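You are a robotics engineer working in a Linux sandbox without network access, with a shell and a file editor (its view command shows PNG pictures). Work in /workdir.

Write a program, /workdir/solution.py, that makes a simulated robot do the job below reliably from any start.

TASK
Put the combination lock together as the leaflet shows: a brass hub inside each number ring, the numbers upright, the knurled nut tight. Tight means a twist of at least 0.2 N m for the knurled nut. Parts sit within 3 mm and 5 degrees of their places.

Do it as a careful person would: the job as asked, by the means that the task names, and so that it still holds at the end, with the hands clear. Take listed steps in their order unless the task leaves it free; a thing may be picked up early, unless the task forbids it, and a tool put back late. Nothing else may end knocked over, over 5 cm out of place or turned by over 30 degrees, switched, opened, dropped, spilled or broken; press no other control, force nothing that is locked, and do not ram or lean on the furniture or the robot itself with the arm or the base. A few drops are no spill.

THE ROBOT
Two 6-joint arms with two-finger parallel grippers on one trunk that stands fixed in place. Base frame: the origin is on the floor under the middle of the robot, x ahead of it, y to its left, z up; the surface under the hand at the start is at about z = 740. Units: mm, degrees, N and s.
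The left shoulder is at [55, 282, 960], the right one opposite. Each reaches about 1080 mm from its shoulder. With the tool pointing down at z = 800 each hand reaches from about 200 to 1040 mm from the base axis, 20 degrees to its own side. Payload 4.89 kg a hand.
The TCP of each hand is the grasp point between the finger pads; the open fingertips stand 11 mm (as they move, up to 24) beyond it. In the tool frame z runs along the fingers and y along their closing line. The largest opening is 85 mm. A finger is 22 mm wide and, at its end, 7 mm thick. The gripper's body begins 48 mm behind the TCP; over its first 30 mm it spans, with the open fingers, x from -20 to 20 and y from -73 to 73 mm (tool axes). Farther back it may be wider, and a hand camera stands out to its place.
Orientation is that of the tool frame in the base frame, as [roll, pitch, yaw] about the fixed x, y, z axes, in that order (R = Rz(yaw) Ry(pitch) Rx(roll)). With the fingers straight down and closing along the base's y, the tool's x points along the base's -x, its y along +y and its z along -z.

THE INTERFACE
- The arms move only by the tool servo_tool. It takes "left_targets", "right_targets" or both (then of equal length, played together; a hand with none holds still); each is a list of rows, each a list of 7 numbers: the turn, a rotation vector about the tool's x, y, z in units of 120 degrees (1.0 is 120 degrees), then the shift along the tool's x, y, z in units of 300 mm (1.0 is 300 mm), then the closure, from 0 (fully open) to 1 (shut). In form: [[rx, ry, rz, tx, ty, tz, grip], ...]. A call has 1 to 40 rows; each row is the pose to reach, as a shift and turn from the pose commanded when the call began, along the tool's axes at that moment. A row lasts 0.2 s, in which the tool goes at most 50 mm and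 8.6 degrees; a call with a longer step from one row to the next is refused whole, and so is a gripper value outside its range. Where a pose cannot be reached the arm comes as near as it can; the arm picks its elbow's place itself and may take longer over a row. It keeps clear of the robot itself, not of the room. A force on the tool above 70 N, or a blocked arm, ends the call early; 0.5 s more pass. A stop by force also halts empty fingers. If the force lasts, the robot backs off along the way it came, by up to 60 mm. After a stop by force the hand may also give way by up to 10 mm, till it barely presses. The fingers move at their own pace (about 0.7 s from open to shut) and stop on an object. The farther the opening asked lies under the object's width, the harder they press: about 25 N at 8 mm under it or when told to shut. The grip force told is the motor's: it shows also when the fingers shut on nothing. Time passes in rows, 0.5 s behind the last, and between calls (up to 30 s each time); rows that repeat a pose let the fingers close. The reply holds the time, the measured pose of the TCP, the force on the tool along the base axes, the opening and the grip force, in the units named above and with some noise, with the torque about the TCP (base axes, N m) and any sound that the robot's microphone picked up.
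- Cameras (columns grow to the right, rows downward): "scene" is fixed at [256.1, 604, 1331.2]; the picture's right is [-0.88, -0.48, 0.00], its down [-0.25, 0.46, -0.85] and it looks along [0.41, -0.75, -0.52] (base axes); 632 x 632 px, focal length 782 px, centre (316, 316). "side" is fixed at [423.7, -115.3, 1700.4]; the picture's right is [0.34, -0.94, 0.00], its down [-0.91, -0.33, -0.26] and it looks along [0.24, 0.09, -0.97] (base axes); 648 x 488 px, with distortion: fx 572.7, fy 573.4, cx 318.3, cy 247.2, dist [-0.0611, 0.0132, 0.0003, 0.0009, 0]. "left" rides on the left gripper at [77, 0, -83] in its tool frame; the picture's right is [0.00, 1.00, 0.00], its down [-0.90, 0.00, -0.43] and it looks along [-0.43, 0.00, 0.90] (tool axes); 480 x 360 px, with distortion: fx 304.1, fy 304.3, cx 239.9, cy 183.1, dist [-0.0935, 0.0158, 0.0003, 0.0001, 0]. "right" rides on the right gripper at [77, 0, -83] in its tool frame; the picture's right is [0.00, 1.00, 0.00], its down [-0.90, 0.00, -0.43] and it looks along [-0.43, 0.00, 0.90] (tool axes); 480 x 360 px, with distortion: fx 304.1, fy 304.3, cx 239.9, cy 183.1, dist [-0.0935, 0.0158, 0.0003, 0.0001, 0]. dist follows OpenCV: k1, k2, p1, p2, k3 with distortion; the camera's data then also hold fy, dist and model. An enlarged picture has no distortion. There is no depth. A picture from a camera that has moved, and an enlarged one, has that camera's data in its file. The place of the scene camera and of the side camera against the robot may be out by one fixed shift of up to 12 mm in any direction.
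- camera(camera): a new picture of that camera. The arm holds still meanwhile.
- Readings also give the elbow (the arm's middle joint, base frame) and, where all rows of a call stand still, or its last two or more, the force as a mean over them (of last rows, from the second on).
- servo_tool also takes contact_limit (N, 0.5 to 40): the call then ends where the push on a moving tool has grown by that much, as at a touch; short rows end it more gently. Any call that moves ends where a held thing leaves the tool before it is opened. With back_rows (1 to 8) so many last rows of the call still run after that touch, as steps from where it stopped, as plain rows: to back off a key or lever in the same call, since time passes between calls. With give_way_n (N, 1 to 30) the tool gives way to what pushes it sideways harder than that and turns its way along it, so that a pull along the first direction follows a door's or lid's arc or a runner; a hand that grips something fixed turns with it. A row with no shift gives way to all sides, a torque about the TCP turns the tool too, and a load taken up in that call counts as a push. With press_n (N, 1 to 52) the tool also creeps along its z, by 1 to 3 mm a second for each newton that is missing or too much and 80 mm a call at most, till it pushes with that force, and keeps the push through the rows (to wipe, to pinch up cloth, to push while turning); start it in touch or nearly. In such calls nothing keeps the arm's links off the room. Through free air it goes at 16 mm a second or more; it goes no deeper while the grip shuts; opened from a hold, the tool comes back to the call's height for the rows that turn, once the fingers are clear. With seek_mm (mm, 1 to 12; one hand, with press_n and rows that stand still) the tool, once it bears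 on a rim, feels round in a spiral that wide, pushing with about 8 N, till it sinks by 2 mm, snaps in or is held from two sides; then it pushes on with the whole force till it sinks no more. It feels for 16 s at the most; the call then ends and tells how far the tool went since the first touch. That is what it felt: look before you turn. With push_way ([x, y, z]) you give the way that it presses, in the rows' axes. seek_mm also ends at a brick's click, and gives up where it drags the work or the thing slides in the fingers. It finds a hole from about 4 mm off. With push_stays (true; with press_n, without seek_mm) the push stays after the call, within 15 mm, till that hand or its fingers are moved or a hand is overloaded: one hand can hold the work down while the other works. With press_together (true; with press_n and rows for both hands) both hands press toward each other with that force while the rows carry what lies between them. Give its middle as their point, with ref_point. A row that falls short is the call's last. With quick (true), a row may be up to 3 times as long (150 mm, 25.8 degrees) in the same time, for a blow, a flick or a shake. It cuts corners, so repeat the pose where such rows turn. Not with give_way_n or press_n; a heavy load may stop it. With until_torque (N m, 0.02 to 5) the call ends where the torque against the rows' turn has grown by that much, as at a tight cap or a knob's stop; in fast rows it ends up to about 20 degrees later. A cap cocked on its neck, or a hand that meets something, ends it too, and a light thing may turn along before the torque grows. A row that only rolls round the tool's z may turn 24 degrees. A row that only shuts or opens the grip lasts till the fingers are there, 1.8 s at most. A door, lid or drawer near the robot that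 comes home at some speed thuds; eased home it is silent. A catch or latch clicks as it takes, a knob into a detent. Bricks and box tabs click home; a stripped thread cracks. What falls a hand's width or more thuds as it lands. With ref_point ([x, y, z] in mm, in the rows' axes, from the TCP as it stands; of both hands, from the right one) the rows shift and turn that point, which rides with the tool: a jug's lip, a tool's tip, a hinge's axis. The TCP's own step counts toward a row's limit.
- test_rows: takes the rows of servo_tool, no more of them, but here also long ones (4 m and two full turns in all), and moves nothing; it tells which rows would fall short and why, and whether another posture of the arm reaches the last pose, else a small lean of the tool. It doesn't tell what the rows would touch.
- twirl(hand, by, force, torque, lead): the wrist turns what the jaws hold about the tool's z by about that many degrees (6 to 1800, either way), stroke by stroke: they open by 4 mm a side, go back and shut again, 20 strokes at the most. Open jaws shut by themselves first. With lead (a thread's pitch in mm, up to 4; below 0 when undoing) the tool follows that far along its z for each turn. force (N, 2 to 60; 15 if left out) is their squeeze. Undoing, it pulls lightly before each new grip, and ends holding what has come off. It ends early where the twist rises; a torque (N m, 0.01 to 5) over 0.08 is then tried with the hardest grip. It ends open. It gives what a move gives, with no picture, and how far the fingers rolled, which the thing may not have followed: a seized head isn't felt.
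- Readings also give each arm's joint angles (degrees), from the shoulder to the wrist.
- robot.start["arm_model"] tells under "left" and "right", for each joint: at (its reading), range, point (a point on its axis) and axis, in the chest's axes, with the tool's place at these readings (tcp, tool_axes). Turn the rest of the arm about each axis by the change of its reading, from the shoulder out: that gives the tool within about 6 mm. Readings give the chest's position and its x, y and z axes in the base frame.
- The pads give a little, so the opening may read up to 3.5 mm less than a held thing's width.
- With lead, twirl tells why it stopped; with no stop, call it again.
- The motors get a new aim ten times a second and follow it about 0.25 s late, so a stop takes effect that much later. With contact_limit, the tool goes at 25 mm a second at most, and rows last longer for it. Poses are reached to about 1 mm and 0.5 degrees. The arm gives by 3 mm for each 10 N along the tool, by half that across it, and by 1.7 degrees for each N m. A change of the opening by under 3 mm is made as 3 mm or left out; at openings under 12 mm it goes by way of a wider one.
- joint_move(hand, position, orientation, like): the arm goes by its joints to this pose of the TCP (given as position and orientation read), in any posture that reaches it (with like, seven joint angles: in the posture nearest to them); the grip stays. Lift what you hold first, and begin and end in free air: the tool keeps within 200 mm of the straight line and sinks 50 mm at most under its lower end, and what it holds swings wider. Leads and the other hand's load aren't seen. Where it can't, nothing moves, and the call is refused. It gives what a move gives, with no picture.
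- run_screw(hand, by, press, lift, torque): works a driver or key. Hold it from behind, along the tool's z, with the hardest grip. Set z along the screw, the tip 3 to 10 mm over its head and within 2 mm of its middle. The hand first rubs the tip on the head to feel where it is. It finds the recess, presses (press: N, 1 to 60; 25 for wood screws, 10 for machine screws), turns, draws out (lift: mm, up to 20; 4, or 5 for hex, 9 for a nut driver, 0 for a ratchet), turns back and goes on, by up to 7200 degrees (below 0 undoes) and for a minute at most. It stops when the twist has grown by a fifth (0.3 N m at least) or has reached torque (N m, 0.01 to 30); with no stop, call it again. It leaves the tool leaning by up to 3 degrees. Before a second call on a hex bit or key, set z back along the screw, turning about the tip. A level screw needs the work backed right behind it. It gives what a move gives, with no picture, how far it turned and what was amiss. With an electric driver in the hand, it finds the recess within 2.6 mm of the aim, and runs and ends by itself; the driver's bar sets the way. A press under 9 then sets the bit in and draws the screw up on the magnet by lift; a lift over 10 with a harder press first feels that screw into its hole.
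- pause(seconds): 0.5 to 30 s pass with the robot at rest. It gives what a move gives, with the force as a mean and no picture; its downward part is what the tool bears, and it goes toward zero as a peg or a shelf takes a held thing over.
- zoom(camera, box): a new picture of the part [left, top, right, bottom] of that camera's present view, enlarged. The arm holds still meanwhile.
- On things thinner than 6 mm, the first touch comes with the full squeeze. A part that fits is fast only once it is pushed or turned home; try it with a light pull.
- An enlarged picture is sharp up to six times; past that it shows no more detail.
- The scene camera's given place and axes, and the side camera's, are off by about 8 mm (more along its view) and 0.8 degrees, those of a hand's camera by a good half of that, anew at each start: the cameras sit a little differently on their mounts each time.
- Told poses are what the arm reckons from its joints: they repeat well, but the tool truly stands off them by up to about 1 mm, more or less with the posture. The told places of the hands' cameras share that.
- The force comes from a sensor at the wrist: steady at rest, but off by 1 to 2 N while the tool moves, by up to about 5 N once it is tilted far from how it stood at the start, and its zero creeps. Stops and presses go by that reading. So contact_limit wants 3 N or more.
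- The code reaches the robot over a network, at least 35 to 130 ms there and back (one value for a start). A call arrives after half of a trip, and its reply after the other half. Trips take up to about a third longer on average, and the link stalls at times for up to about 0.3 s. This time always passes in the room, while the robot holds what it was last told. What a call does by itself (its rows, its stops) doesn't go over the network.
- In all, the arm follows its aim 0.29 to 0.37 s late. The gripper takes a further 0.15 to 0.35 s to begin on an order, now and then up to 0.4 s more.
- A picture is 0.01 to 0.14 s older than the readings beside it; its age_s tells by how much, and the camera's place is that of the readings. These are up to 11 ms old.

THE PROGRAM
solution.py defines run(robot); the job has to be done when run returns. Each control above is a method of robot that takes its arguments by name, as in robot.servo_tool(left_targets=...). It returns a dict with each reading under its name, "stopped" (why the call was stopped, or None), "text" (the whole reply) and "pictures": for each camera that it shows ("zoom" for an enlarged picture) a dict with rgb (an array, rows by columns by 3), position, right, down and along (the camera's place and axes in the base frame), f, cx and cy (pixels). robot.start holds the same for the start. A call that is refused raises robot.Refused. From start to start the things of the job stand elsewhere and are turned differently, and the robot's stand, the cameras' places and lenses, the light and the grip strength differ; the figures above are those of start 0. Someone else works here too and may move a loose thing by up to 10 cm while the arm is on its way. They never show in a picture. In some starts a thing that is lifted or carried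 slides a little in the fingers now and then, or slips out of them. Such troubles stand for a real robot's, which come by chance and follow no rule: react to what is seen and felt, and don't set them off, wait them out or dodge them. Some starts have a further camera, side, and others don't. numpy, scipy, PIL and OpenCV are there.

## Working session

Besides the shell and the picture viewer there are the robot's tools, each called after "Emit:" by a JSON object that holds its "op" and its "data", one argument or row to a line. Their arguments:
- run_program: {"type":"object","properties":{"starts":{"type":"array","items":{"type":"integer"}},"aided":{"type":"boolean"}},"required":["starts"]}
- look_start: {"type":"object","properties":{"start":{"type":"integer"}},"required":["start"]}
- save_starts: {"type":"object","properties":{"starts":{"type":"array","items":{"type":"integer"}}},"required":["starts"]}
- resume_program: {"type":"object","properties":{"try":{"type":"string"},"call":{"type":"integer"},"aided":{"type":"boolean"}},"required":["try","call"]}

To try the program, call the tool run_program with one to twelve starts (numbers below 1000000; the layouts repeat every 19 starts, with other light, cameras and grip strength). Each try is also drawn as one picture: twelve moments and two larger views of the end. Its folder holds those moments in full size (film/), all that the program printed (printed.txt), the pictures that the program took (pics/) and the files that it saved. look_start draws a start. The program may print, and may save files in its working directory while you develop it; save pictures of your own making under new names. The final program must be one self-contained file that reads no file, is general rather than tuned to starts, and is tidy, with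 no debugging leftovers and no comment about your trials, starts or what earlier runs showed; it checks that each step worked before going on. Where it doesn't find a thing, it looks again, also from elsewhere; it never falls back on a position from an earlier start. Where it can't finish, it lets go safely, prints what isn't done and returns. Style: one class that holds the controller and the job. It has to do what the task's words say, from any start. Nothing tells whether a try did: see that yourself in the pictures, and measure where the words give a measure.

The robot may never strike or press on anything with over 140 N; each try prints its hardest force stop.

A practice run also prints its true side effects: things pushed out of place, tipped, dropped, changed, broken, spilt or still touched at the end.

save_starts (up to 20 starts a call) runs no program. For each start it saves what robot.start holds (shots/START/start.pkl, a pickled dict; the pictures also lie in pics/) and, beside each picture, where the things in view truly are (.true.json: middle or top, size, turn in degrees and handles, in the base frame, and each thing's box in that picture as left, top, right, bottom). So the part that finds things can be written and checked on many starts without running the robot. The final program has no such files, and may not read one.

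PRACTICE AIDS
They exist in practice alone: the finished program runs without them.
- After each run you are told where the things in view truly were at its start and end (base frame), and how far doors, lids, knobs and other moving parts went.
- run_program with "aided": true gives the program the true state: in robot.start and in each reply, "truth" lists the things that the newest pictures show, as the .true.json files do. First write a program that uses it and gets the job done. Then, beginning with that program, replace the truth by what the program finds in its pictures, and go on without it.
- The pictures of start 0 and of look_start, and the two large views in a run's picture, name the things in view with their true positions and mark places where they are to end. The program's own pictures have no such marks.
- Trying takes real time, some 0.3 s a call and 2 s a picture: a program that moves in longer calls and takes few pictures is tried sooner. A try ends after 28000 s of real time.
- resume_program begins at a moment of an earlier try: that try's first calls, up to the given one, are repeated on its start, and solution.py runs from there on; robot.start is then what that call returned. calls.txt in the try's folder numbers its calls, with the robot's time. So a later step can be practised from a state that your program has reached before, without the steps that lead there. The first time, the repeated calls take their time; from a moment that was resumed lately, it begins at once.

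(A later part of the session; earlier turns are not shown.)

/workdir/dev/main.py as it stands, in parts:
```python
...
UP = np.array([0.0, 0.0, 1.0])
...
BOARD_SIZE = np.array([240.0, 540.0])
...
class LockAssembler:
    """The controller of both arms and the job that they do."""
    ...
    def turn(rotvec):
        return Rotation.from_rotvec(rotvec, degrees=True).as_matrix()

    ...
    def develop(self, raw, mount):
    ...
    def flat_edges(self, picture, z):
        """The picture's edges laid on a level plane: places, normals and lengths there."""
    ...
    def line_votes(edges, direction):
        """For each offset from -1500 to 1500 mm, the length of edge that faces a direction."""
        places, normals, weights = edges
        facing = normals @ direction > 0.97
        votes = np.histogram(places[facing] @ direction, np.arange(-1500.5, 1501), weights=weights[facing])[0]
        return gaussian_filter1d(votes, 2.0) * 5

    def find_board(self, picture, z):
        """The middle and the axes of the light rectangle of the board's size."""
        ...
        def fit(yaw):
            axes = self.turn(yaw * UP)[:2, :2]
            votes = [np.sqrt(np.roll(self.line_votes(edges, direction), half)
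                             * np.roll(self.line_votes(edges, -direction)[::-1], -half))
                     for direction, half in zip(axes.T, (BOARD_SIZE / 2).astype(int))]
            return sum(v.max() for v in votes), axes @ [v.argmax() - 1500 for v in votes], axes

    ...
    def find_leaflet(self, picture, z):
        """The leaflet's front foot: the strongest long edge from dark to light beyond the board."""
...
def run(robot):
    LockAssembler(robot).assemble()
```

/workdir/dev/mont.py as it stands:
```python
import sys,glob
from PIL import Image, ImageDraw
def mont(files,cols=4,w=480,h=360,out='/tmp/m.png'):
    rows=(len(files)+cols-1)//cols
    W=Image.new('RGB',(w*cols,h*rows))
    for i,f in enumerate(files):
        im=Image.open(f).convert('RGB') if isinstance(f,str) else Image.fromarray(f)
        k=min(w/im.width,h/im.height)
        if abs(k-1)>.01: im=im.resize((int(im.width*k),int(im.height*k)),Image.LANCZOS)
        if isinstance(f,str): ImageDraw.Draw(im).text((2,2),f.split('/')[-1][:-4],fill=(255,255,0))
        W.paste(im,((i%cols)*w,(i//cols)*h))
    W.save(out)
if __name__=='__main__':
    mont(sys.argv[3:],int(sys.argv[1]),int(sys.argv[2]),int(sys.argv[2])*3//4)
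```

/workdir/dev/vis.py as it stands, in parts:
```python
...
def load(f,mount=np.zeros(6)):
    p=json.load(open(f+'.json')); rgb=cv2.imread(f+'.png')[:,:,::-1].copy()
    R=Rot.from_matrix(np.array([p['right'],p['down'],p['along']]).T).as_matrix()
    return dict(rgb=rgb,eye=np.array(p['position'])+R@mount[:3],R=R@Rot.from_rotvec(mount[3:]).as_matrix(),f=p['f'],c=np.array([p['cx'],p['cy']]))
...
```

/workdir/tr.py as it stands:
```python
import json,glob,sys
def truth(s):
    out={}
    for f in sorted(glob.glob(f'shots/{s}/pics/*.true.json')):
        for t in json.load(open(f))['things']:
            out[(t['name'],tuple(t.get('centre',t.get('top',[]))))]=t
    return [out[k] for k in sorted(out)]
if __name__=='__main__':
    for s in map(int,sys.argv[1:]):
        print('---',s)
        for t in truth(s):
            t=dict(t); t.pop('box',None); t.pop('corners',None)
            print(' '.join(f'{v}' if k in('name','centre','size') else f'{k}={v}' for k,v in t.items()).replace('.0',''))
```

```bash
cd /workdir && cat dev/hooks.py && ls runs/006_start2 runs/006_start2/pics && cat runs/006_start2/log.txt | head -80; cat runs/006_start2/calls.txt | cut -c1-200
```

```text
# ---- development hooks
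import os, time, traceback, pickle, sys
np.set_printoptions(precision=2, suppress=True, linewidth=170)
class Dev(LockAssembler):
    n=0; nz=0
    def log(s,*a):
        print(f'[{s.n}|{s.reading["time_s"]:.0f}s]',*a,file=LOG,flush=True)
    def call(s,control,**k):
        r=super().call(control,**k); s.n+=1
        if control=='zoom': s.nz+=1
        extra=[x for x in r['text'].split('\n') if x and not x.startswith(('left','right','chest','time','stops so far'))]
        if control not in('zoom','camera') and (r['stopped'] or extra or len(k)>1):
            h=k.get('hand') or ('left' if 'left_targets' in k else 'right')
            s.log('  ',control,h,r[h+'_position'],r[h+'_orientation'],'F',r[h+'_contact_force'],'M',r[h+'_moment'],'gap',r[h+'_finger_gap'],[e[:60] if 'as was asked' in e else e for e in extra],r['stopped'] if r['stopped'] not in extra else '')
        return r
    def locate(s,picture,profile,centre,axes,reach,depths=(-4,0,4),tilt_play=15.0):
        t=time.process_time()
        fits=[s.refine(picture,profile,g,a,tilt_play) for _,g,a in s.search(picture,profile,centre,axes,reach,depths)[:0]]
        global GOOD_FIT
        keep=GOOD_FIT; GOOD_FIT=-1
        try: fit=super().locate(picture,profile,centre,axes,reach,depths,tilt_play)
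        finally: GOOD_FIT=keep
        who=sys._getframe(1).f_code.co_name
        if who.startswith('<'): who=sys._getframe(2).f_code.co_name
        kind=next((k for k in SHAPES if s.part_profile(k)==profile),'barrel')
        if fit is None: s.log('locate',who,kind,'NONE'); return None
        ok=fit.score>GOOD_FIT
        s.log('ID' if who=='identify' else 'locate',who,kind,f'z{s.nz}',fit.centre,'d',fit.centre-centre,'tilt',np.degrees(np.arcsin(fit.axis[:2])),f'score {fit.score:.2f}',len(axes),f'{time.process_time()-t:.1f}s','' if ok else 'REJ')
        if ok or who!='identify':
            im=picture.rgb.copy()
            for u in s.outline(picture,profile,fit.centre,fit.axis,70)[1]: cv2.circle(im,(int(u[0]+.5),int(u[1]+.5)),1,(0,255,0),-1)
            cv2.imwrite(f'o{s.nz:03d}_{who}_{kind}_{len(axes)}_{fit.score:.2f}.jpg',im[...,::-1])
        return fit if ok else None
    def calibrate(s,h):
        super().calibrate(h); s.log('CAL',h,s.mount[h],s.tip)
    def find_lock(s,*a):
        super().find_lock(*a); s.log('LOCK',s.tip,np.degrees(np.arctan2(s.board_axes[1,0],s.board_axes[0,0])),s.leaflet and (s.leaflet.front,round(s.leaflet.low),round(s.leaflet.high),np.degrees(s.leaflet.axes[1,0]).round(1)))
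    def survey(s,*a):
        r=super().survey(*a); s.log('SURVEY',[(p.kind,*np.round(p.centre).astype(int).tolist(),int(s.angle(p.axis,UP))) for p in s.parts],'missing',s.missing()); return r
    def plan_grasp(s,part):
        t=time.process_time(); p=super().plan_grasp(part)
        if p: s.log('plan',part.kind,part.centre,p.hand,f'cost {p.cost:.1f} yaw {np.degrees(np.arctan2(-p.axes[0,1],p.axes[1,1])):.0f} lean {np.degrees(np.arcsin(-p.axes[2,0])):.0f} in hand',(part.centre-p.position)@p.axes,f'{time.process_time()-t:.1f}s')
        else: s.log('plan',part.kind,part.centre,'NONE')
        return p
    def measure_held(s):
        c,a=s.held.centre,s.held.axis; r=super().measure_held()
        s.log('HELD',s.held.kind,r,c,'->',s.held.centre,f'lean {s.lean_for(a):.1f} -> {s.lean_for(s.held.axis):.1f} roll {np.degrees(s.held.axis[1]):.1f} below {s.fingers_below():.1f} gap',s.reading[s.held.hand+'_finger_gap']); return r
    def release(s,*a):
        h=s.held; p,R=s.pose(h.hand); s.log('RELEASE',h.kind,'over seat',p+R@h.centre-np.append(s.tip[:2],s.seat_z(h.hand)),'F',s.reading[h.hand+'_contact_force']); return super().release(*a)
    def do_step(s):
        s.log('==== STEP',s.done,STEPS[s.done][0])
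        pickle.dump({k:v for k,v in vars(s).items() if k not in('robot','reading','do_step')},open(f'state{s.n:03d}.pkl','wb'))
        try: r=super().do_step()
        except Exception as e: s.log('EXC',repr(e)); raise
        s.log('result',r); return r
def run(robot):
    global LOG
    LOG=open('log.txt','w')
    try: Dev(robot).assemble()
    except Exception: traceback.print_exc(file=LOG); raise
    finally: LOG.close()
runs/006_start2:
calls.txt
film
film.png
log.txt
o002_find_lock_barrel_1_0.17.jpg
o004_find_lock_barrel_1_0.06.jpg
o006_find_lock_barrel_1_0.04.jpg
o008_find_lock_barrel_1_0.04.jpg
o010_find_lock_barrel_1_0.10.jpg
pics
printed.txt
solution.py

runs/006_start2/pics:
000_left.json
000_left.png
000_right.json
000_right.png
000_scene.json
000_scene.png
000_side.json
000_side.png
005_zoom.json
005_zoom.png
007_zoom.json
007_zoom.png
011_zoom.json
011_zoom.png
014_zoom.json
014_zoom.png
018_zoom.json
018_zoom.png
020_zoom.json
020_zoom.png
023_zoom.json
023_zoom.png
027_zoom.json
027_zoom.png
029_zoom.json
029_zoom.png
033_zoom.json
033_zoom.png
[6|10s] locate find_lock barrel z2 [651.36  60.14 889.43] d [ 1.35 18.74 21.93] tilt [ 0.   -0.02] score 0.17 1 0.3s REJ
[11|19s] locate find_lock barrel z4 [ 670.09 -233.2   878.09] d [ 16.81 -19.03  10.59] tilt [ 0.   -0.02] score 0.06 1 0.3s REJ
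[16|26s] locate find_lock barrel z6 [670.65 404.88 893.96] d [ 13.27 -12.18  26.46] tilt [-0. -0.] score 0.04 1 0.3s REJ
[21|37s] locate find_lock barrel z8 [624.8  -18.11 875.18] d [-19.42  23.52   7.68] tilt [ 0.01 -0.  ] score 0.04 1 0.3s REJ
[26|46s] locate find_lock barrel z10 [677.67 142.62 853.92] d [-19.91  15.96 -13.58] tilt [ 0.   -0.05] score 0.10 1 0.3s REJ
Traceback (most recent call last):
  File "solution.py", line 958, in run
    try: Dev(robot).assemble()
         ~~~~~~~~~~~~~~~~~~~^^
  File "solution.py", line 878, in assemble
    self.find_lock()
    ~~~~~~~~~~~~~~^^
  File "solution.py", line 936, in find_lock
    super().find_lock(*a); s.log('LOCK',s.tip,np.degrees(np.arctan2(s.board_axes[1,0],s.board_axes[0,0])),s.leaflet and (s.leaflet.front,round(s.leaflet.low),round(s.leaflet.high),np.degrees(s.leaflet.axes[1,0]).round(1)))
    ~~~~~~~~~~~~~~~~~^^^^
  File "solution.py", line 473, in find_lock
    raise RuntimeError("the lock barrel was not found")
RuntimeError: the lock barrel was not found
1 1.6 s servo_tool
2 4.4 s servo_tool
3 7.3 s servo_tool
4 7.4 s zoom
5 9.8 s servo_tool
6 9.9 s zoom
7 13.4 s servo_tool
8 16.1 s servo_tool
9 16.2 s zoom
10 18.6 s servo_tool
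11 18.7 s zoom
12 21.6 s servo_tool
13 23.8 s servo_tool
14 23.9 s zoom
15 26.5 s servo_tool
16 26.6 s zoom
17 30.2 s servo_tool
18 30.3 s zoom
19 33.7 s servo_tool
20 37.1 s servo_tool
21 37.1 s zoom
22 39.6 s servo_tool
23 39.7 s zoom
24 43.3 s servo_tool
25 46.3 s servo_tool
26 46.4 s zoom
```

```bash
cd /workdir && sed -n 316,604p dev/main.py
```

```text
        columns = np.minimum(np.hypot(rays[..., 0], rays[..., 1]) * 20 + 0.5, 399).astype(int)
        seen = ~self.solid(profile)[rows, columns].any(1)
        points = centre + points[seen] @ axes.T
        pixels = self.project(picture, points)
        along = self.project(picture, points + steps[seen] @ axes.T) - pixels + 1e-9
        return points, pixels, self.unit(along[:, ::-1] * [1, -1]), np.linalg.norm(along, axis=1)

    @staticmethod
    def doubled(normals):
        """Directions at twice their angle, so that opposite ones count as the same."""
        x, y = normals.T
        return np.column_stack([x * x - y * y, 2 * x * y])

    def search(self, picture, profile, centre, axes, reach, depths):
        """Slides the outline over the picture; gives (score, centre, axis), best first."""
        distance = np.linalg.norm(centre - picture.eye)
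        scale = min(1, 2.6 * distance / picture.f)
        small = SimpleNamespace(eye=picture.eye, axes=picture.axes, f=picture.f * scale,
                                centre=(picture.centre + 0.5) * scale - 0.5)
        gx, gy = self.gradient(cv2.resize(picture.rgb, None, fx=scale, fy=scale,
                                          interpolation=cv2.INTER_AREA), 0.7)
        field = np.dstack([gx * gx - gy * gy, 2 * gx * gy]) / (gx * gx + gy * gy + 0.04)[..., None]
        border, span, found = 500, int(reach * small.f / distance) + 1, []
        field = cv2.copyMakeBorder(cv2.GaussianBlur(field, (0, 0), 0.7), *[border] * 4, cv2.BORDER_CONSTANT)
        for axis, depth in product(axes, depths):
            guess = centre + self.unit(centre - picture.eye) * depth
            _, pixels, normals, lengths = self.outline(small, profile, guess, axis, 120)
            cells = np.round(pixels).astype(int)
            width, height = np.ptp(cells, axis=0) + 1
            template = np.zeros((height, width, 2), np.float32)
            np.add.at(template, tuple((cells - cells.min(0)).T[::-1]),
                      self.doubled(normals) * lengths[:, None] / lengths.sum())
            x, y = cells.min(0) - span + border
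            window = field[max(y, 0):y + height + 2 * span, max(x, 0):x + width + 2 * span]
            if window.shape[:2] == (height + 2 * span, width + 2 * span):
                _, score, _, at = cv2.minMaxLoc(cv2.matchTemplate(window, template, cv2.TM_CCORR))
                size = (guess - picture.eye) @ picture.axes[:, 2] / small.f
                found.append((score, guess + picture.axes[:, :2] @ np.subtract(at, span) * size, axis))
        return sorted(found, key=lambda entry: -entry[0])

    def refine(self, picture, profile, centre, axis, tilt_play):
        """Pulls the outline onto the edges; the score is the share of it that lies on one."""
        first_axis, scale = axis, picture.f / np.linalg.norm(centre - picture.eye)
        for width in (1, 0.8, 0.6, 0.45, 0.35, 0.25, 0.2, 0.15, 0.12, 0.12):
            gate = max(width * scale, 0.9)
            points, pixels, normals, lengths = self.outline(picture, profile, centre, axis, 300)
            distance, match = cKDTree(np.hstack([pixels, self.doubled(normals) * gate * 1.5])).query(
                np.hstack([picture.edges, self.doubled(picture.normals) * gate * 1.5]),
                distance_upper_bound=gate + 2.5)
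            edge = np.flatnonzero(np.isfinite(distance))
            match = match[edge]
            error = ((picture.edges[edge] - pixels[match]) * normals[match]).sum(1)
            keep = (abs(error) < gate) & (abs((picture.normals[edge] * normals[match]).sum(1)) > 0.94)
            if keep.sum() < 20:
                return SimpleNamespace(centre=centre, axis=axis, score=0.0)
            edge, match, error = edge[keep], match[keep], error[keep]
            hinges = self.frame(axis)[:, :2].T
            motions = [*np.eye(3), *(np.cross(hinge, points[match] - centre) for hinge in hinges)]
            slopes = np.column_stack([
                ((self.project(picture, points[match] + 1e-3 * motion) - pixels[match])
                 * normals[match]).sum(1) * 1e3 for motion in motions])
            closeness = 1 - (error / gate) ** 2
            weights = closeness ** 2 * np.minimum(picture.contrast[edge] / 0.4, 1) / (20 * gate)
            stiffness = np.radians(tilt_play) ** -2
            change = np.linalg.solve(
                slopes.T @ (slopes * weights[:, None]) + np.diag([0.01] * 3 + [stiffness] * 2),
                slopes.T @ (weights * error) + np.r_[0, 0, 0, hinges @ np.cross(axis, first_axis) * stiffness])
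            centre = centre + change[:3]
            axis = self.unit(axis + np.cross(change[3:] @ hinges, axis))
        return SimpleNamespace(centre=centre, axis=axis, score=closeness.sum() / lengths.sum())

    def locate(self, picture, profile, centre, axes, reach, depths=(-4, 0, 4), tilt_play=15.0):
        """The best fit of a shape near a guess, or None."""
        fits = [self.refine(picture, profile, guess, axis, tilt_play)
                for _, guess, axis in self.search(picture, profile, centre, axes, reach, depths)[:4]]
        best = max(fits, key=lambda fit: fit.score, default=None)
        return best if best and best.score > GOOD_FIT else None

    def axes_near(self, axis, spread, spacing):
        """Directions that cover a cone round an axis."""
        axes = self.frame(axis)
        return [axis] + [
            axes @ self.turn(around * UP) @ self.turn([0, tilt, 0]) @ UP
            for tilt in np.arange(spacing, spread + 1, spacing)
            for around in np.linspace(0, 360, int(360 * np.sin(np.radians(tilt)) / spacing) + 1, endpoint=False)]

    # ----------------------------------------------------------------- the bench

    def board_z(self, hand):
        return self.tip_z[hand] - TIP_OVER_BOARD

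    def on_board(self, points):
        """Level coordinates along the board's short and long side, from the spindle."""
        return (points[..., :2] - self.tip[:2]) @ self.board_axes

    def from_board(self, x, y, z):
        return np.append(self.tip[:2] + self.board_axes @ [x, y], z)

    @staticmethod
    def line_votes(edges, direction):
        """For each offset from -1500 to 1500 mm, the length of edge that faces a direction."""
        places, normals, weights = edges
        facing = normals @ direction > 0.97
        votes = np.histogram(places[facing] @ direction, np.arange(-1500.5, 1501), weights=weights[facing])[0]
        return gaussian_filter1d(votes, 2.0) * 5

    def find_board(self, picture, z):
        """The middle and the axes of the light rectangle of the board's size."""
        places, normals, lengths = self.flat_edges(picture, z)
        edges = places, normals, lengths * np.minimum(picture.contrast / 0.5, 1)

        def fit(yaw):
            axes = self.turn(yaw * UP)[:2, :2]
            votes = [np.sqrt(np.roll(self.line_votes(edges, direction), half)
                             * np.roll(self.line_votes(edges, -direction)[::-1], -half))
                     for direction, half in zip(axes.T, (BOARD_SIZE / 2).astype(int))]
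            return sum(v.max() for v in votes), axes @ [v.argmax() - 1500 for v in votes], axes

        rough = max(range(-90, 90), key=lambda yaw: fit(yaw)[0])
        return max(map(fit, rough + np.linspace(-1, 1, 21)), key=lambda entry: entry[0])[1:]

    def find_leaflet(self, picture, z):
        """The leaflet's front foot: the strongest long edge from dark to light beyond the board."""
        places, normals, lengths = self.flat_edges(picture, z)
        beyond = self.on_board(places)[:, 0]
        beyond = (beyond > BOARD_SIZE[0] / 2 + 10) & (beyond < 400)
        edges = places, normals, lengths * picture.contrast * beyond
        frames = [self.board_axes @ self.turn(yaw * UP)[:2, :2] for yaw in np.arange(-25, 25, 0.25)]
        axes = max(frames, key=lambda axes: self.line_votes(edges, axes[:, 0]).max())
        front = self.line_votes(edges, axes[:, 0]).argmax() - 1500
        across, along = (places @ axes).T
        foot = (abs(across - front) < 3) & (normals @ axes[:, 0] > 0.97) & beyond
        if lengths[foot].sum() < 120:
            return None
        low, high = np.percentile(along[foot], [1, 99])
        return SimpleNamespace(axes=axes, front=front, low=min(low, high - LEAFLET_WIDTH),
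                               high=max(high, low + LEAFLET_WIDTH))

    def find_lock(self):
        """Finds the board from high up, the barrel in its middle and the leaflet behind it."""
        spots = [(570, 80), (570, -150), (570, 300), (430, 0), (700, 0)]
        if self.tip is not None:
            spots.insert(0, self.tip[:2] - [70, 0])
        for spot in spots:
            hand = self.view(np.array([*spot, TABLE_Z]), 450)
            overview = self.shoot(hand, np.array([*spot, TABLE_Z]), 1000)
            middle, axes = self.find_board(overview, self.board_z(hand))
            guess = np.append(middle, self.tip_z[hand])
            if not any(self.reaches(arm, guess + 80 * UP, self.down()) for arm in HANDS):
                continue
            seer = self.view(guess, 90)
            fit = self.locate(self.shoot(seer, guess - 30 * UP, 50), self.barrel_profile(), guess,
                              [UP], 25, range(-18, 19, 6), tilt_play=0.5)
            if fit:
                self.tip, self.board_axes = fit.centre, axes
                self.leaflet = self.find_leaflet(overview, self.board_z(hand) - BOARD_THICKNESS)
                return
        raise RuntimeError("the lock barrel was not found")

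    def calibrate(self, hand):
        """Learns how the hand's camera truly sits by looking at the barrel from several sides."""
        sights, tip = [], self.tip
        for yaw, lean, height, aside in ((0, 0, 60, 0), (80, 0, 55, 30), (-80, 0, 55, -30), (-30, 38, 70, 0),
                                         (30, 38, 70, 0), (0, 0, 170, 80), (0, 10, 170, -80), (0, -15, 60, 0)):
            axes = self.down(yaw, lean)
            position = tip + axes @ [-15, aside, -height]
            if not self.reaches(hand, position, axes):
                continue
            self.travel(hand, position, axes)
            picture = self.shoot(hand, tip - 30 * UP, 42)
            fit = self.locate(picture, self.barrel_profile(), tip, [UP], 18, range(-15, 16, 5))
            if fit:
                sights.append((picture, (fit.centre - picture.eye) @ picture.axes, fit.axis @ picture.axes))
                result = least_squares(self.calibration_errors, np.r_[self.mount[hand], tip, 0, 0],
                                       args=(sights,), loss="soft_l1")
                self.mount[hand], tip = result.x[:6], result.x[6:9]
        if len(sights) < 4 or np.median(abs(result.fun)) > 1.5:
            raise RuntimeError(f"the {hand} camera could not be calibrated")
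        self.tip, self.tip_z[hand] = tip, tip[2]

    def calibration_errors(self, values, sights):
        mount, tip, lean = values[:6], values[6:9], values[9:]
        errors = [mount / [8, 8, 12, 1, 1, 1], lean / 0.3]
        for picture, place, axis in sights:
            axes = picture.given_axes @ self.turn(mount[3:])
            miss = picture.given_eye + picture.given_axes @ mount[:3] + axes @ place - tip
            errors += [miss @ axes / [0.25, 0.25, 0.5], (np.degrees((axes @ axis)[:2]) - lean) / 0.2]
        return np.concatenate(errors)

    def identify(self, picture, guess, kinds):
        """Which part lies near a place, flat or any other way up, or None."""
        for axes in ([UP], self.axes_near(UP, 90, 11.25)):
            fits = {kind: self.locate(picture, self.part_profile(kind), guess, axes, 16, (0,)) for kind in kinds}
            fits = [SimpleNamespace(kind=kind, **vars(fit)) for kind, fit in fits.items()
                    if fit and -12 < fit.centre[2] - guess[2] < 35]
            best = max(fits, key=lambda fit: fit.score, default=None)
            if best and (best.score > 0.55 or len(axes) > 1):
                return best
        return None

    def missing(self):
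        """The kinds of which fewer loose parts are known than the job still needs."""
        needed = [kind for kind, _ in STEPS[self.done:]]
        known = [part.kind for part in self.parts]
        return [kind for kind in SHAPES if known.count(kind) < needed.count(kind)]

    def scan(self, x, y, yaw):
        """Looks over one patch of the bench and examines each cluster of unexplained edges."""
        spot = self.from_board(x, y, self.tip[2] - TIP_OVER_BOARD)
        hand = self.view(spot, 345, yaw)
        picture = self.shoot(hand, spot, 135)
        places, normals, lengths = self.flat_edges(picture, spot[2])
        local = self.on_board(places)
        rim = (abs(abs(local) - BOARD_SIZE / 2) < 5) & (abs(normals @ self.board_axes) > 0.95)
        lock = [self.from_board(a, b, spot[2] + c) for a, b, c in product((-39, 39), (-39, 39), (0, 33))]
        lock += [self.tip + [a, b, 2] for a, b in product((-8, 8), repeat=2)]
        lock = cv2.convexHull(self.project(picture, np.array(lock)).astype(np.float32))
        clear = [cv2.pointPolygonTest(lock, tuple(pixel), False) < 0 for pixel in picture.edges.tolist()]
        keep = np.array(clear, bool) & ~rim.any(1) & (self.leaflet_rise(places, 5) <= 0)
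        weights = (lengths * np.clip((picture.contrast - 0.2) / 0.3, 0, 1))[keep]
        places = places[keep]
        for _ in range(14):
            for part in self.parts:
                shadow = self.to_plane(picture, self.project(picture, part.centre), spot[2])[:2]
                weights[np.linalg.norm(places - shadow, axis=1) < SHAPES[part.kind][0] + 6] = 0
            places, weights = places[weights > 0], weights[weights > 0]
            groups = cKDTree(places).query_ball_point(places, 24)
            group = max(groups, key=lambda group: weights[group].sum(), default=[])
            if weights[group].sum() < 22 or not self.missing():
                return
            guess = np.append(np.average(places[group], 0, weights[group]), spot[2] + 2)
            part = self.identify(self.shoot(hand, guess, 36), guess, self.missing())
            weights[np.linalg.norm(places - guess[:2], axis=1) < (12 if part else 24)] = 0
            if part and all(np.linalg.norm((part.centre - other.centre)[:2]) > 12 for other in self.parts):
                self.parts.append(part)
                if part.kind == "washer" and 6 < part.centre[2] - spot[2] < 16 and self.washer_bar is None:
                    self.washer_bar = self.on_board(part.centre)

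    def survey(self):
        """Finds the parts that are missing: round the board, then from other sides and farther out."""
        near = [(75, 140), (-150, 140), (-150, -140), (75, -140)]
        far = [(75, -330), (-150, -330), (-300, -150), (-300, 150), (-150, 330), (75, 330)]
        patches = [(*spot, 0) for spot in near] + [(x, 0, 0) for x in (75, -150)]
        patches += [(*spot, 0) for spot in far] + [(*spot, yaw) for yaw in (60, -60) for spot in near]
        for patch in patches:
            if self.missing():
                self.scan(*patch)

    # ------------------------------------------------------------ planning grasps

    def leaflet_rise(self, points, margin):
        """How high the leaflet's tent stands over the table at these points."""
        if self.leaflet is None:
            return np.zeros(len(points))
        across, along = (points[:, :2] @ self.leaflet.axes).T
        inward = LEAFLET_DEPTH / 2 + margin - abs(across - self.leaflet.front - LEAFLET_DEPTH / 2)
        within = (along > self.leaflet.low - 10 - margin) & (along < self.leaflet.high + 10 + margin)
        return np.maximum(inward, 0) * within * LEAFLET_HEIGHT / (LEAFLET_DEPTH / 2)

    def relief(self, points, margin, ignore=None):
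        """The height over the board of whatever stands within a margin of each point."""
        local = self.on_board(points)
        heights = self.leaflet_rise(points, margin + 2) - BOARD_THICKNESS
        blocks = [((0, 0), BOARD_SIZE / 2, 0), ((0, 0), (37, 37), 27), ((0, 0), (48, 13), 35)]
        if self.washer_bar is not None:
            blocks.append((self.washer_bar, (28, 6), 9))
        for middle, half, top in blocks:
            heights = np.maximum(heights, np.where((abs(local - middle) - half).max(1) < margin, top, -99))
        shoulder = TIP_OVER_BOARD - SPINDLE_LENGTH
        posts = [((0, 0), 7, TIP_OVER_BOARD), ((0, 0), 19, shoulder + STEPS[self.done][1] + 11)]
        for part in self.parts:
            if part is not ignore:
                radius, height = SHAPES[part.kind][0], SHAPES[part.kind][4]
                top = part.centre[2] + radius * np.hypot(*part.axis[:2]) + height / 2 * abs(part.axis[2])
                posts.append((self.on_board(part.centre), radius + 2, top + 2 - self.tip[2] + TIP_OVER_BOARD))
        for middle, radius, top in posts:
            heights = np.maximum(heights, np.where(np.hypot(*(local - middle).T) < radius + margin, top, -99))
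        return heights

    def hand_points(self, kind):
        """Points that fill the hand as it shuts on a part, and the clearance that each wants."""
        radius = SHAPES[kind][0]
        wide, tip = radius + FINGER_ROOM / 2, self.fingertip(2 * radius)
        boxes = [((-11, 11), (radius, wide + 7.5), (tip - 15, tip), 3.5, 1.0),
                 ((-11, 11), (radius, wide + 14.5), (tip - 38, tip - 5), 5.5, 1.5),
                 ((-19, 19), (0, wide + 32), (-45, tip - 39), 9, 3.5),
                 ((-20, 20), (0, 73), (-105, -45), 10, 3.5),
                 ((-40, 40), (0, 40), (-300, -105), 14, 4),
                 ((-58, -30), (0, 22), (-126, -85), 10, 4),
```

```bash
cd /workdir && python3 tr.py 2 | head -30; python3 dev/mont.py 3 480 runs/006_start2/pics/005_zoom.png runs/006_start2/o002*.jpg runs/006_start2/pics/011_zoom.png runs/006_start2/o004*.jpg runs/006_start2/pics/023_zoom.png runs/006_start2/pics/029_zoom.png
```

```text
--- 2
brass hub [613, 188, 754] [21, 21, 11] yaw=33 tilt=0 foot_top_z=[749, 760]
brass hub [624, -17, 754] [21, 21, 11] yaw=64 tilt=0 foot_top_z=[749, 760]
brass hub [716, 75, 754] [21, 21, 11] yaw=-54 tilt=0 foot_top_z=[749, 760]
brass hub [758, 42, 754] [21, 21, 11] yaw=-80 tilt=0 foot_top_z=[749, 760]
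end collar [454, 90, 746] [36, 36, 12] yaw=16 tilt=0 foot_top_z=[740, 752]
knurled nut [458, 253, 747] [28, 28, 14] yaw=-168 tilt=0 foot_top_z=[740, 754]
lock barrel [665, 130, 808] [36, 65, 118] yaw=-90 tilt=0 foot_top_z=[749, 867]
lock board [650, 130, 757] [540, 240, 35] yaw=-90 tilt=0 foot_top_z=[740, 775]
lock leaflet [924, 105, 873] [420, 193, 265] yaw=-93 tilt=0 foot_top_z=[740, 1005]
number ring [636, 331, 754] [36, 36, 11] yaw=-178 tilt=0 foot_top_z=[749, 760]
number ring [688, 263, 754] [36, 36, 11] yaw=30 tilt=0 foot_top_z=[749, 760]
number ring [739, 184, 754] [36, 36, 11] yaw=94 tilt=0 foot_top_z=[749, 760]
number ring [778, 359, 752] [36, 36, 11] yaw=-20 tilt=23 foot_top_z=[737, 766]
thrust washer [570, 205, 759] [33, 33, 2] yaw=-90 tilt=0 foot_top_z=[758, 760]
yellow t-shirt [723, -321, 772] top_z=851 own_corners=[[644, -325, 741], [716, -317, 741], [772, -419, 741], [668, -244, 741]] lies_open=0.2 neck=[807, -343, 745]
```

View /tmp/m.png

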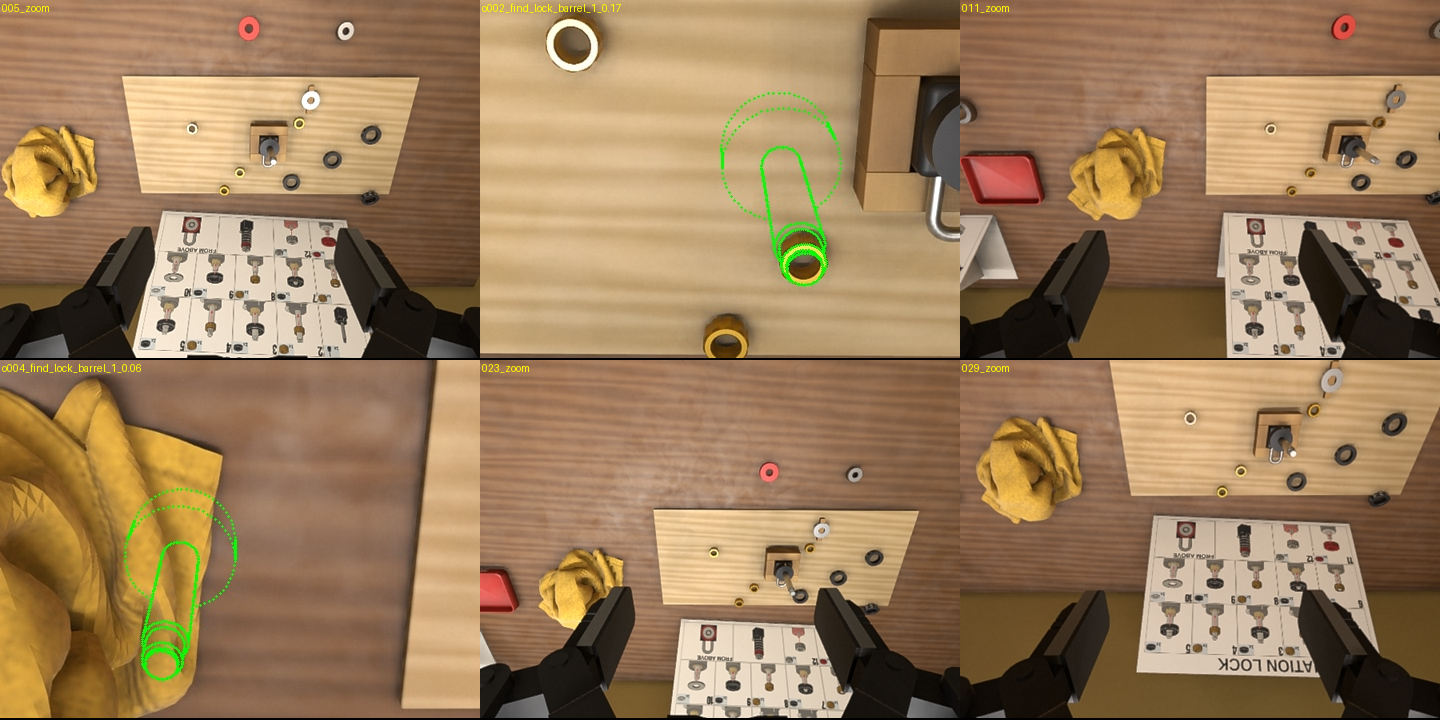

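```bash
cd /workdir && cat > dev/off.py <<'EOF'
import sys, json, pickle, numpy as np, cv2
sys.path.insert(0,'/workdir/dev')
import importlib, main
from main import *
np.set_printoptions(precision=2, suppress=True, linewidth=170)
class R: pass
def make(S=2):
    r=R(); r.start=pickle.load(open(f'/workdir/shots/{S}/start.pkl','rb')); return LockAssembler(r)
def raw(path):
    j=json.load(open(path.replace('.png','.json'))); j['rgb']=cv2.imread(path)[...,::-1].copy()
    for k in('position','right','down','along'): j[k]=np.array(j[k],float)
    return j
EOF
cat > /tmp/t.py <<'EOF'
import sys; sys.path.insert(0,'/workdir/dev')
from off import *
A=make()
for n in ('005','011','018','023','029'):
    p=A.develop(raw(f'/workdir/runs/006_start2/pics/{n}_zoom.png'),np.zeros(6))
    places,normals,lengths=A.flat_edges(p,749)
    e=places,normals,lengths*np.minimum(p.contrast/0.5,1)
    for d in ([1,0],[-1,0],[0,1],[0,-1]):
        v=A.line_votes(e,np.array(d,float)); 
        pk=[i for i in range(1,len(v)-1) if v[i]>v[i-1] and v[i]>=v[i+1]]
        pk=sorted(pk,key=lambda i:-v[i])[:4]
        print(n,d,[((i-1500)*sum(d),int(v[i])) for i in pk])
EOF
python3 /tmp/t.py
```

```text
005 [1, 0] [(534, 508), (1038, 179), (824, 147), (831, 147)]
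005 [-1, 0] [(768, 419), (529, 286), (611, 194), (1022, 182)]
005 [0, 1] [(-131, 223), (-237, 114), (63, 82), (-249, 78)]
005 [0, -1] [(398, 219), (305, 95), (55, 84), (96, 81)]
011 [1, 0] [(532, 422), (819, 214), (681, 191), (790, 171)]
011 [-1, 0] [(769, 444), (1035, 298), (526, 247), (610, 185)]
011 [0, 1] [(-139, 230), (277, 162), (-370, 124), (-84, 110)]
011 [0, -1] [(-609, 179), (85, 106), (-635, 95), (-517, 87)]
018 [1, 0] [(533, 500), (820, 156), (623, 138), (830, 134)]
018 [-1, 0] [(767, 418), (528, 233), (728, 204), (610, 178)]
018 [0, 1] [(685, 303), (-124, 221), (660, 117), (-17, 104)]
018 [0, -1] [(324, 445), (401, 222), (684, 193), (649, 139)]
023 [1, 0] [(531, 513), (556, 138), (589, 133), (626, 133)]
023 [-1, 0] [(525, 417), (765, 359), (608, 169), (1021, 146)]
023 [0, 1] [(-134, 246), (-318, 142), (-10, 94), (361, 89)]
023 [0, -1] [(396, 227), (-593, 130), (225, 100), (349, 85)]
029 [1, 0] [(833, 161), (616, 145), (821, 142), (826, 141)]
029 [-1, 0] [(770, 458), (1036, 263), (611, 190), (622, 156)]
029 [0, 1] [(-138, 262), (109, 104), (100, 86), (-20, 85)]
029 [0, -1] [(396, 184), (94, 119), (29, 91), (-27, 88)]
```

```bash
cd /workdir && python3 - <<'EOF'
s=open('dev/main.py').read()
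old=s[s.index("        def fit(yaw):\n            axes = self.turn(yaw * UP)[:2, :2]"):s.index("    def find_leaflet")]
new='''        def fits(yaws):
            for yaw in yaws:
                axes = self.turn(yaw * UP)[:2, :2]
                sides = [(self.line_votes(edges, way), self.line_votes(edges, -way)[::-1]) for way in axes.T]
                for scale in np.arange(0.95, 1.051, 0.005):
                    votes = [np.sqrt(np.roll(near, half) * np.roll(far, -half))
                             for (near, far), half in zip(sides, (scale * BOARD_SIZE / 2).astype(int))]
                    yield sum(v.max() for v in votes), yaw, axes @ [v.argmax() - 1500 for v in votes], axes

        rough = max(fits(range(-90, 90)), key=lambda fit: fit[0])[1]
        return max(fits(rough + np.linspace(-1, 1, 21)), key=lambda fit: fit[0])[2:]

'''
s=s.replace(old,new).replace("gaussian_filter1d(votes, 2.0) * 5","gaussian_filter1d(votes, 2.5)")
open('dev/main.py','w').write(s)
EOF
cat > /tmp/t.py <<'EOF'
import sys,time; sys.path.insert(0,'/workdir/dev')
from off import *
A=make()
for n in ('005','011','018','023','029'):
    t=time.time()
    p=A.develop(raw(f'/workdir/runs/006_start2/pics/{n}_zoom.png'),np.zeros(6))
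    m,ax=A.find_board(p,749); A.tip=np.append(m,867); A.board_axes=ax
    print(n,m,np.degrees(np.arctan2(ax[1,0],ax[0,0])),A.find_leaflet(p,740),time.time()-t)
EOF
python3 /tmp/t.py; cat dev/main.py dev/hooks.py > solution.py
```

```text
005 [650.95 133.46] -0.3999999999999999 namespace(axes=array([[ 1.  ,  0.06],
       [-0.06,  1.  ]]), front=np.int64(819), low=np.float64(-206.6490209657017), high=np.float64(681.0843493625894)) 0.5089447498321533
011 [ 653.29 -215.17] 0.6000000000000002 namespace(axes=array([[ 1.  ,  0.05],
       [-0.05,  1.  ]]), front=np.int64(823), low=np.float64(-577.2593437566836), high=np.float64(355.8180980555217)) 0.4886202812194824
018 [650.49 138.73] -0.19999999999999996 namespace(axes=array([[ 1.  ,  0.06],
       [-0.06,  1.  ]]), front=np.int64(818), low=np.float64(-173.297965787074), high=np.float64(724.0773787290639)) 0.4772624969482422
023 [648.46 130.74] -0.19999999999999996 namespace(axes=array([[ 1.  ,  0.06],
       [-0.06,  1.  ]]), front=np.int64(819), low=np.float64(-531.6488251798601), high=np.float64(271.56867899215536)) 0.51373291015625
029 [942.8  116.08] -2.8000000000000003 namespace(axes=array([[ 1.  ,  0.04],
       [-0.04,  1.  ]]), front=np.int64(1081), low=np.float64(-557.7576242467635), high=np.float64(268.86127113797085)) 0.47043609619140625
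```

Emit:
{"op": "run_program", "data": {
  "starts": [2]
}}

```text
start 2: the program crashed; ended at 164 s after 93 calls; force stops 0; side effects: none; picture: runs/007_start2/film.png
truly, at the start (base frame, mm): brass hub middle [758.0, 42.0, 754.0], turned -80.0 degrees; number ring middle [636.0, 331.0, 754.0], turned -178.0 degrees; brass hub middle [613.0, 188.0, 754.0], turned 33.0 degrees; number ring middle [778.0, 359.0, 752.0], turned -20.0 degrees; brass hub middle [624.0, -17.0, 754.0], turned 64.0 degrees; number ring middle [688.0, 263.0, 754.0], turned 30.0 degrees; brass hub middle [716.0, 75.0, 754.0], turned -54.0 degrees; number ring middle [739.0, 184.0, 754.0], turned 94.0 degrees; thrust washer middle [570.0, 205.0, 759.0], turned -90.0 degrees; end collar middle [454.0, 90.0, 746.0], turned 16.0 degrees; knurled nut middle [458.0, 253.0, 747.0], turned -168.0 degrees; yellow t-shirt middle [723.0, -321.0, 772.0], its own corners (two of the hem, then the upper outer ends) [[644.0, -325.0, 741.0], [716.0, -317.0, 741.0], [772.0, -419.0, 741.0], [668.0, -244.0, 741.0]], the middle of its top edge [807.0, -343.0, 745.0], 20% lying open; lock barrel middle [665.0, 130.0, 808.0], turned -90.0 degrees; lock board middle [650.0, 130.0, 757.0], turned -90.0 degrees; lock leaflet middle [924.0, 105.0, 873.0], turned -93.0 degrees
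truly, at the end (base frame, mm): brass hub middle [758.0, 42.0, 754.0], turned -80.0 degrees; number ring middle [636.0, 331.0, 754.0], turned -178.0 degrees; brass hub middle [613.0, 188.0, 754.0], turned 33.0 degrees; number ring middle [778.0, 359.0, 752.0], turned -20.0 degrees; brass hub middle [624.0, -17.0, 754.0], turned 64.0 degrees; number ring middle [688.0, 263.0, 754.0], turned 30.0 degrees; brass hub middle [637.0, 54.0, 754.0], turned -54.0 degrees; number ring middle [739.0, 184.0, 754.0], turned 94.0 degrees; thrust washer middle [570.0, 205.0, 759.0], turned -90.0 degrees; end collar middle [454.0, 90.0, 746.0], turned 16.0 degrees; knurled nut middle [458.0, 253.0, 747.0], turned -168.0 degrees; lock barrel middle [665.0, 130.0, 808.0], turned -90.0 degrees; lock board middle [650.0, 130.0, 757.0], turned -90.0 degrees; lock leaflet middle [924.0, 105.0, 873.0], turned -93.0 degrees; new gear middle [590.0, -600.0, 767.0], turned -90.0 degrees; yellow t-shirt middle [723.0, -321.0, 772.0], its own corners (two of the hem, then the upper outer ends) [[644.0, -325.0, 741.0], [716.0, -317.0, 741.0], [772.0, -419.0, 741.0], [668.0, -244.0, 741.0]], the middle of its top edge [807.0, -343.0, 745.0], 20% lying open
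Traceback (most recent call last):
  File "solution.py", line 960, in run
    try: Dev(robot).assemble()
         ~~~~~~~~~~~~~~~~~~~^^
  File "solution.py", line 887, in assemble
    if self.do_step():
       ~~~~~~~~~~~~^^
  File "solution.py", line 954, in do_step
    try: r=super().do_step()
           ~~~~~~~~~~~~~~~^^
  File "solution.py", line 859, in do_step
    self.pick(kind)
    ~~~~~~~~~^^^^^^
  File "solution.py", line 693, in pick
    self.relook(hand, part)
    ~~~~~~~~~~~^^^^^^^^^^^^
  File "solution.py", line 669, in relook
    self.parts.remove(part)
    ~~~~~~~~~~~~~~~~~^^^^^^
ValueError: The truth value of an array with more than one element is ambiguous. Use a.any() or a.all()
```

```bash
cd /workdir && cut -c1-260 runs/007_start2/log.txt | grep -v '^.*ID identify.*REJ' | head -90
```

```text
[6|10s] locate find_lock barrel z2 [654.68 132.33 857.2 ] d [  3.73  -1.13 -10.3 ] tilt [-0.07 -0.28] score 0.58 1 0.3s 
[6|10s] LOCK [654.68 132.33 857.2 ] -0.3999999999999999 (np.int64(819), -207, 681, np.float64(-3.6))
[9|13s] locate calibrate barrel z3 [654.52 132.2  857.13] d [-0.16 -0.13 -0.07] tilt [-0.18 -0.41] score 0.59 1 0.3s 
[12|18s] locate calibrate barrel z4 [649.89 133.51 856.92] d [-4.22  2.22 -0.03] tilt [ 0.03 -0.03] score 0.66 1 0.3s 
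[16|26s] locate calibrate barrel z5 [650.53 129.46 858.35] d [-0.16 -0.41  0.14] tilt [ 0.04 -0.05] score 0.69 1 0.3s 
[19|30s] locate calibrate barrel z6 [656.18 126.77 859.93] d [ 5.62 -3.12  1.28] tilt [-0.02  0.17] score 0.68 1 0.3s 
[21|33s] locate calibrate barrel z7 [651.02 130.   867.32] d [ 0.4   0.19 -0.29] tilt [-0.07 -0.15] score 0.65 1 0.3s 
[23|36s] locate calibrate barrel z8 [650.55 130.3  867.59] d [-0.09  0.47 -0.07] tilt [0.15 0.07] score 0.70 1 0.3s 
[25|38s] locate calibrate barrel z9 [650.37 129.89 867.56] d [-0.27  0.02 -0.12] tilt [ 0.05 -0.01] score 0.75 1 0.3s 
[27|40s] locate calibrate barrel z10 [650.88 129.75 868.59] d [ 0.25 -0.11  0.85] tilt [0.15 0.04] score 0.59 1 0.3s 
[27|40s] CAL left [ -1.42   1.26 -11.22   0.13  -0.32  -0.37] [650.67 129.84 867.52]
[30|47s] locate calibrate barrel z11 [651.22 129.86 862.77] d [ 0.55  0.02 -4.75] tilt [-0.34 -0.16] score 0.56 1 0.3s 
[33|52s] locate calibrate barrel z12 [648.99 129.58 862.45] d [-1.46  0.09  0.02] tilt [-0.08 -0.08] score 0.66 1 0.3s 
[35|58s] locate calibrate barrel z13 [650.22 128.96 862.71] d [0.55 0.29 0.02] tilt [0.02 0.06] score 0.69 1 0.3s 
[37|60s] locate calibrate barrel z14 [652.53 126.91 863.18] d [ 2.59 -1.53  0.45] tilt [-0.24 -0.01] score 0.67 1 0.3s 
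[39|64s] locate calibrate barrel z15 [650.54 128.78 866.39] d [ 0.57  0.31 -0.38] tilt [-0.01 -0.26] score 0.64 1 0.3s 
[41|66s] locate calibrate barrel z16 [649.72 128.57 866.85] d [-0.26  0.03 -0.  ] tilt [ 0.07 -0.07] score 0.72 1 0.3s 
[43|68s] locate calibrate barrel z17 [649.75 128.69 867.41] d [-0.23  0.19  0.53] tilt [0.2  0.05] score 0.58 1 0.3s 
[43|68s] CAL right [-0.9   1.78 -4.52  0.38 -0.21  0.23] [649.98 128.54 867.03]
[48|78s] locate find_lock barrel z19 [650.3  129.37 868.  ] d [1.3  0.37 0.47] tilt [ 0.02 -0.03] score 0.58 1 0.3s 
[48|78s] LOCK [650.3  129.37 868.  ] 0.0 (np.int64(822), -229, 721, np.float64(-3.2))
[48|78s] ==== STEP 0 hub
[51|80s] ID identify ring z21 [688.05 262.41 754.78] d [ 3.1  -0.14  3.28] tilt [0.82 0.27] score 0.95 1 0.1s 
[51|80s] ID identify collar z21 [688.49 262.37 753.26] d [ 3.53 -0.19  1.76] tilt [-3.11  0.59] score 0.73 1 0.1s 
[52|80s] ID identify ring z22 [738.9  183.6  755.01] d [1.98 1.67 3.51] tilt [0.28 0.02] score 0.97 1 0.1s 
[52|80s] ID identify collar z22 [738.99 183.51 754.24] d [2.06 1.59 2.75] tilt [-0.04  0.33] score 0.69 1 0.1s 
[53|80s] ID identify ring z23 [636.1  330.52 754.78] d [-2.93  0.15  3.29] tilt [ 0.01 -0.05] score 0.98 1 0.1s 
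[53|80s] ID identify collar z23 [636.11 330.6  754.11] d [-2.92  0.24  2.61] tilt [-0.17 -0.8 ] score 0.69 1 0.1s 
[54|80s] ID identify ring z24 [778.05 358.55 751.64] d [ 0.68 -0.24  0.14] tilt [23.67  0.1 ] score 0.75 184 1.3s 
[54|80s] ID identify collar z24 [777.72 358.46 751.58] d [ 0.34 -0.33  0.09] tilt [23.76  0.19] score 0.44 184 1.3s 
[55|80s] ID identify hub z25 [613.18 187.76 755.74] d [0.64 1.59 4.24] tilt [ 0.1  -0.06] score 0.85 1 0.1s 
[62|80s] ID identify hub z32 [715.81  74.88 755.35] d [-2.53 -9.26  3.86] tilt [0.11 0.43] score 0.69 1 0.1s 
[65|124s] ID identify washer z34 [569.77 204.86 759.93] d [ 2.55 -0.31  8.43] tilt [-0.16  0.34] score 0.38 1 0.1s 
[65|124s] ID identify washer z34 [569.77 204.86 759.93] d [ 2.55 -0.31  8.43] tilt [-0.16  0.34] score 0.38 184 1.3s 
[66|124s] ID identify collar z35 [454.14  89.19 745.62] d [  2.85 -11.41  -5.87] tilt [0.09 0.54] score 1.00 1 0.1s 
[67|124s] ID identify nut z36 [457.43 252.44 749.34] d [ 1.49  0.02 -2.16] tilt [0.11 0.12] score 0.62 1 0.1s 
[77|143s] ID identify hub z45 [623.94 -17.48 753.97] d [-0.08  0.01  2.47] tilt [0.01 0.  ] score 0.70 1 0.1s 
[89|158s] ID identify hub z56 [757.88  41.52 755.53] d [ 0.7  -0.77  4.03] tilt [-0.08  0.14] score 0.77 1 0.1s 
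[89|158s] SURVEY [('ring', 688, 262, 755, 0), ('ring', 739, 184, 755, 0), ('ring', 636, 331, 755, 0), ('ring', 778, 359, 752, 23), ('hub', 613, 188, 756, 0), ('hub', 716, 75, 755, 0), ('washer', 570, 205, 760, 0), ('collar', 454, 89, 746, 0), ('nut', 457, 252,
[89|158s] plan hub [613.18 187.76 755.74] left cost 1.3 yaw -50 lean 7 in hand [ 0.    0.   20.34] 0.2s
[89|158s] plan hub [715.81  74.88 755.35] left cost 0.1 yaw -0 lean -0 in hand [ 0.    0.   20.34] 0.1s
[89|158s] plan hub [623.94 -17.48 753.97] left cost 0.1 yaw -0 lean -0 in hand [ 0.   0.  20.7] 0.1s
[89|158s] plan hub [757.88  41.52 755.53] left cost 0.1 yaw -0 lean -0 in hand [ 0.    0.   20.34] 0.1s
[91|161s] locate relook hub z57 [716.34  74.78 755.25] d [ 0.53 -0.11 -0.1 ] tilt [0.28 0.04] score 0.85 8 0.3s 
[91|161s] plan hub [716.34  74.78 755.25] left cost 0.1 yaw -0 lean -0 in hand [ 0.    0.   20.34] 0.1s
[93|164s] locate relook hub z58 [718.3   82.73 759.86] d [1.96 7.96 4.6 ] tilt [ 5.31 -8.72] score 0.02 8 0.3s REJ
[93|164s] EXC ValueError('The truth value of an array with more than one element is ambiguous. Use a.any() or a.all()')
Traceback (most recent call last):
  File "solution.py", line 960, in run
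    try: Dev(robot).assemble()
         ~~~~~~~~~~~~~~~~~~~^^
  File "solution.py", line 887, in assemble
    if self.do_step():
       ~~~~~~~~~~~~^^
  File "solution.py", line 954, in do_step
    try: r=super().do_step()
           ~~~~~~~~~~~~~~~^^
  File "solution.py", line 859, in do_step
    self.pick(kind)
    ~~~~~~~~~^^^^^^
  File "solution.py", line 693, in pick
    self.relook(hand, part)
    ~~~~~~~~~~~^^^^^^^^^^^^
  File "solution.py", line 669, in relook
    self.parts.remove(part)
    ~~~~~~~~~~~~~~~~~^^^^^^
ValueError: The truth value of an array with more than one element is ambiguous. Use a.any() or a.all()
```

```bash
cd /workdir/runs/007_start2 && ls pics | grep png | tr '\n' ' '; python3 - <<'EOF'
import glob,subprocess
z=sorted(glob.glob('pics/*_zoom.png'))
sel=[z[i-1] for i in (20,26,27,28,29,30,31,33,34,37,38,39,40,41,42,43,44,46,47,48,49,50,51,52,53,54,55)]
subprocess.run(['python3','/workdir/dev/mont.py','6','260']+sel+glob.glob('o034*washer_1_*'))
EOF
```

```text
000_left.png 000_right.png 000_scene.png 000_side.png 005_zoom.png 007_zoom.png 011_zoom.png 014_zoom.png 020_zoom.png 024_zoom.png 026_zoom.png 029_zoom.png 031_zoom.png 033_zoom.png 037_zoom.png 041_zoom.png 044_zoom.png 046_zoom.png 049_zoom.png 051_zoom.png 053_zoom.png 057_zoom.png 060_zoom.png 062_zoom.png 063_zoom.png 064_zoom.png 065_zoom.png 066_zoom.png 067_zoom.png 069_zoom.png 070_zoom.png 072_zoom.png 074_zoom.png 075_zoom.png 077_zoom.png 079_zoom.png 082_zoom.png 083_zoom.png 084_zoom.png 085_zoom.png 086_zoom.png 087_zoom.png 089_zoom.png 090_zoom.png 091_zoom.png 092_zoom.png 093_zoom.png 096_zoom.png 097_zoom.png 098_zoom.png 099_zoom.png 100_zoom.png 101_zoom.png 102_zoom.png 103_zoom.png 105_zoom.png 106_zoom.png 107_zoom.png 110_zoom.png 111_zoom.png 113_zoom.png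 115_zoom.png 
```

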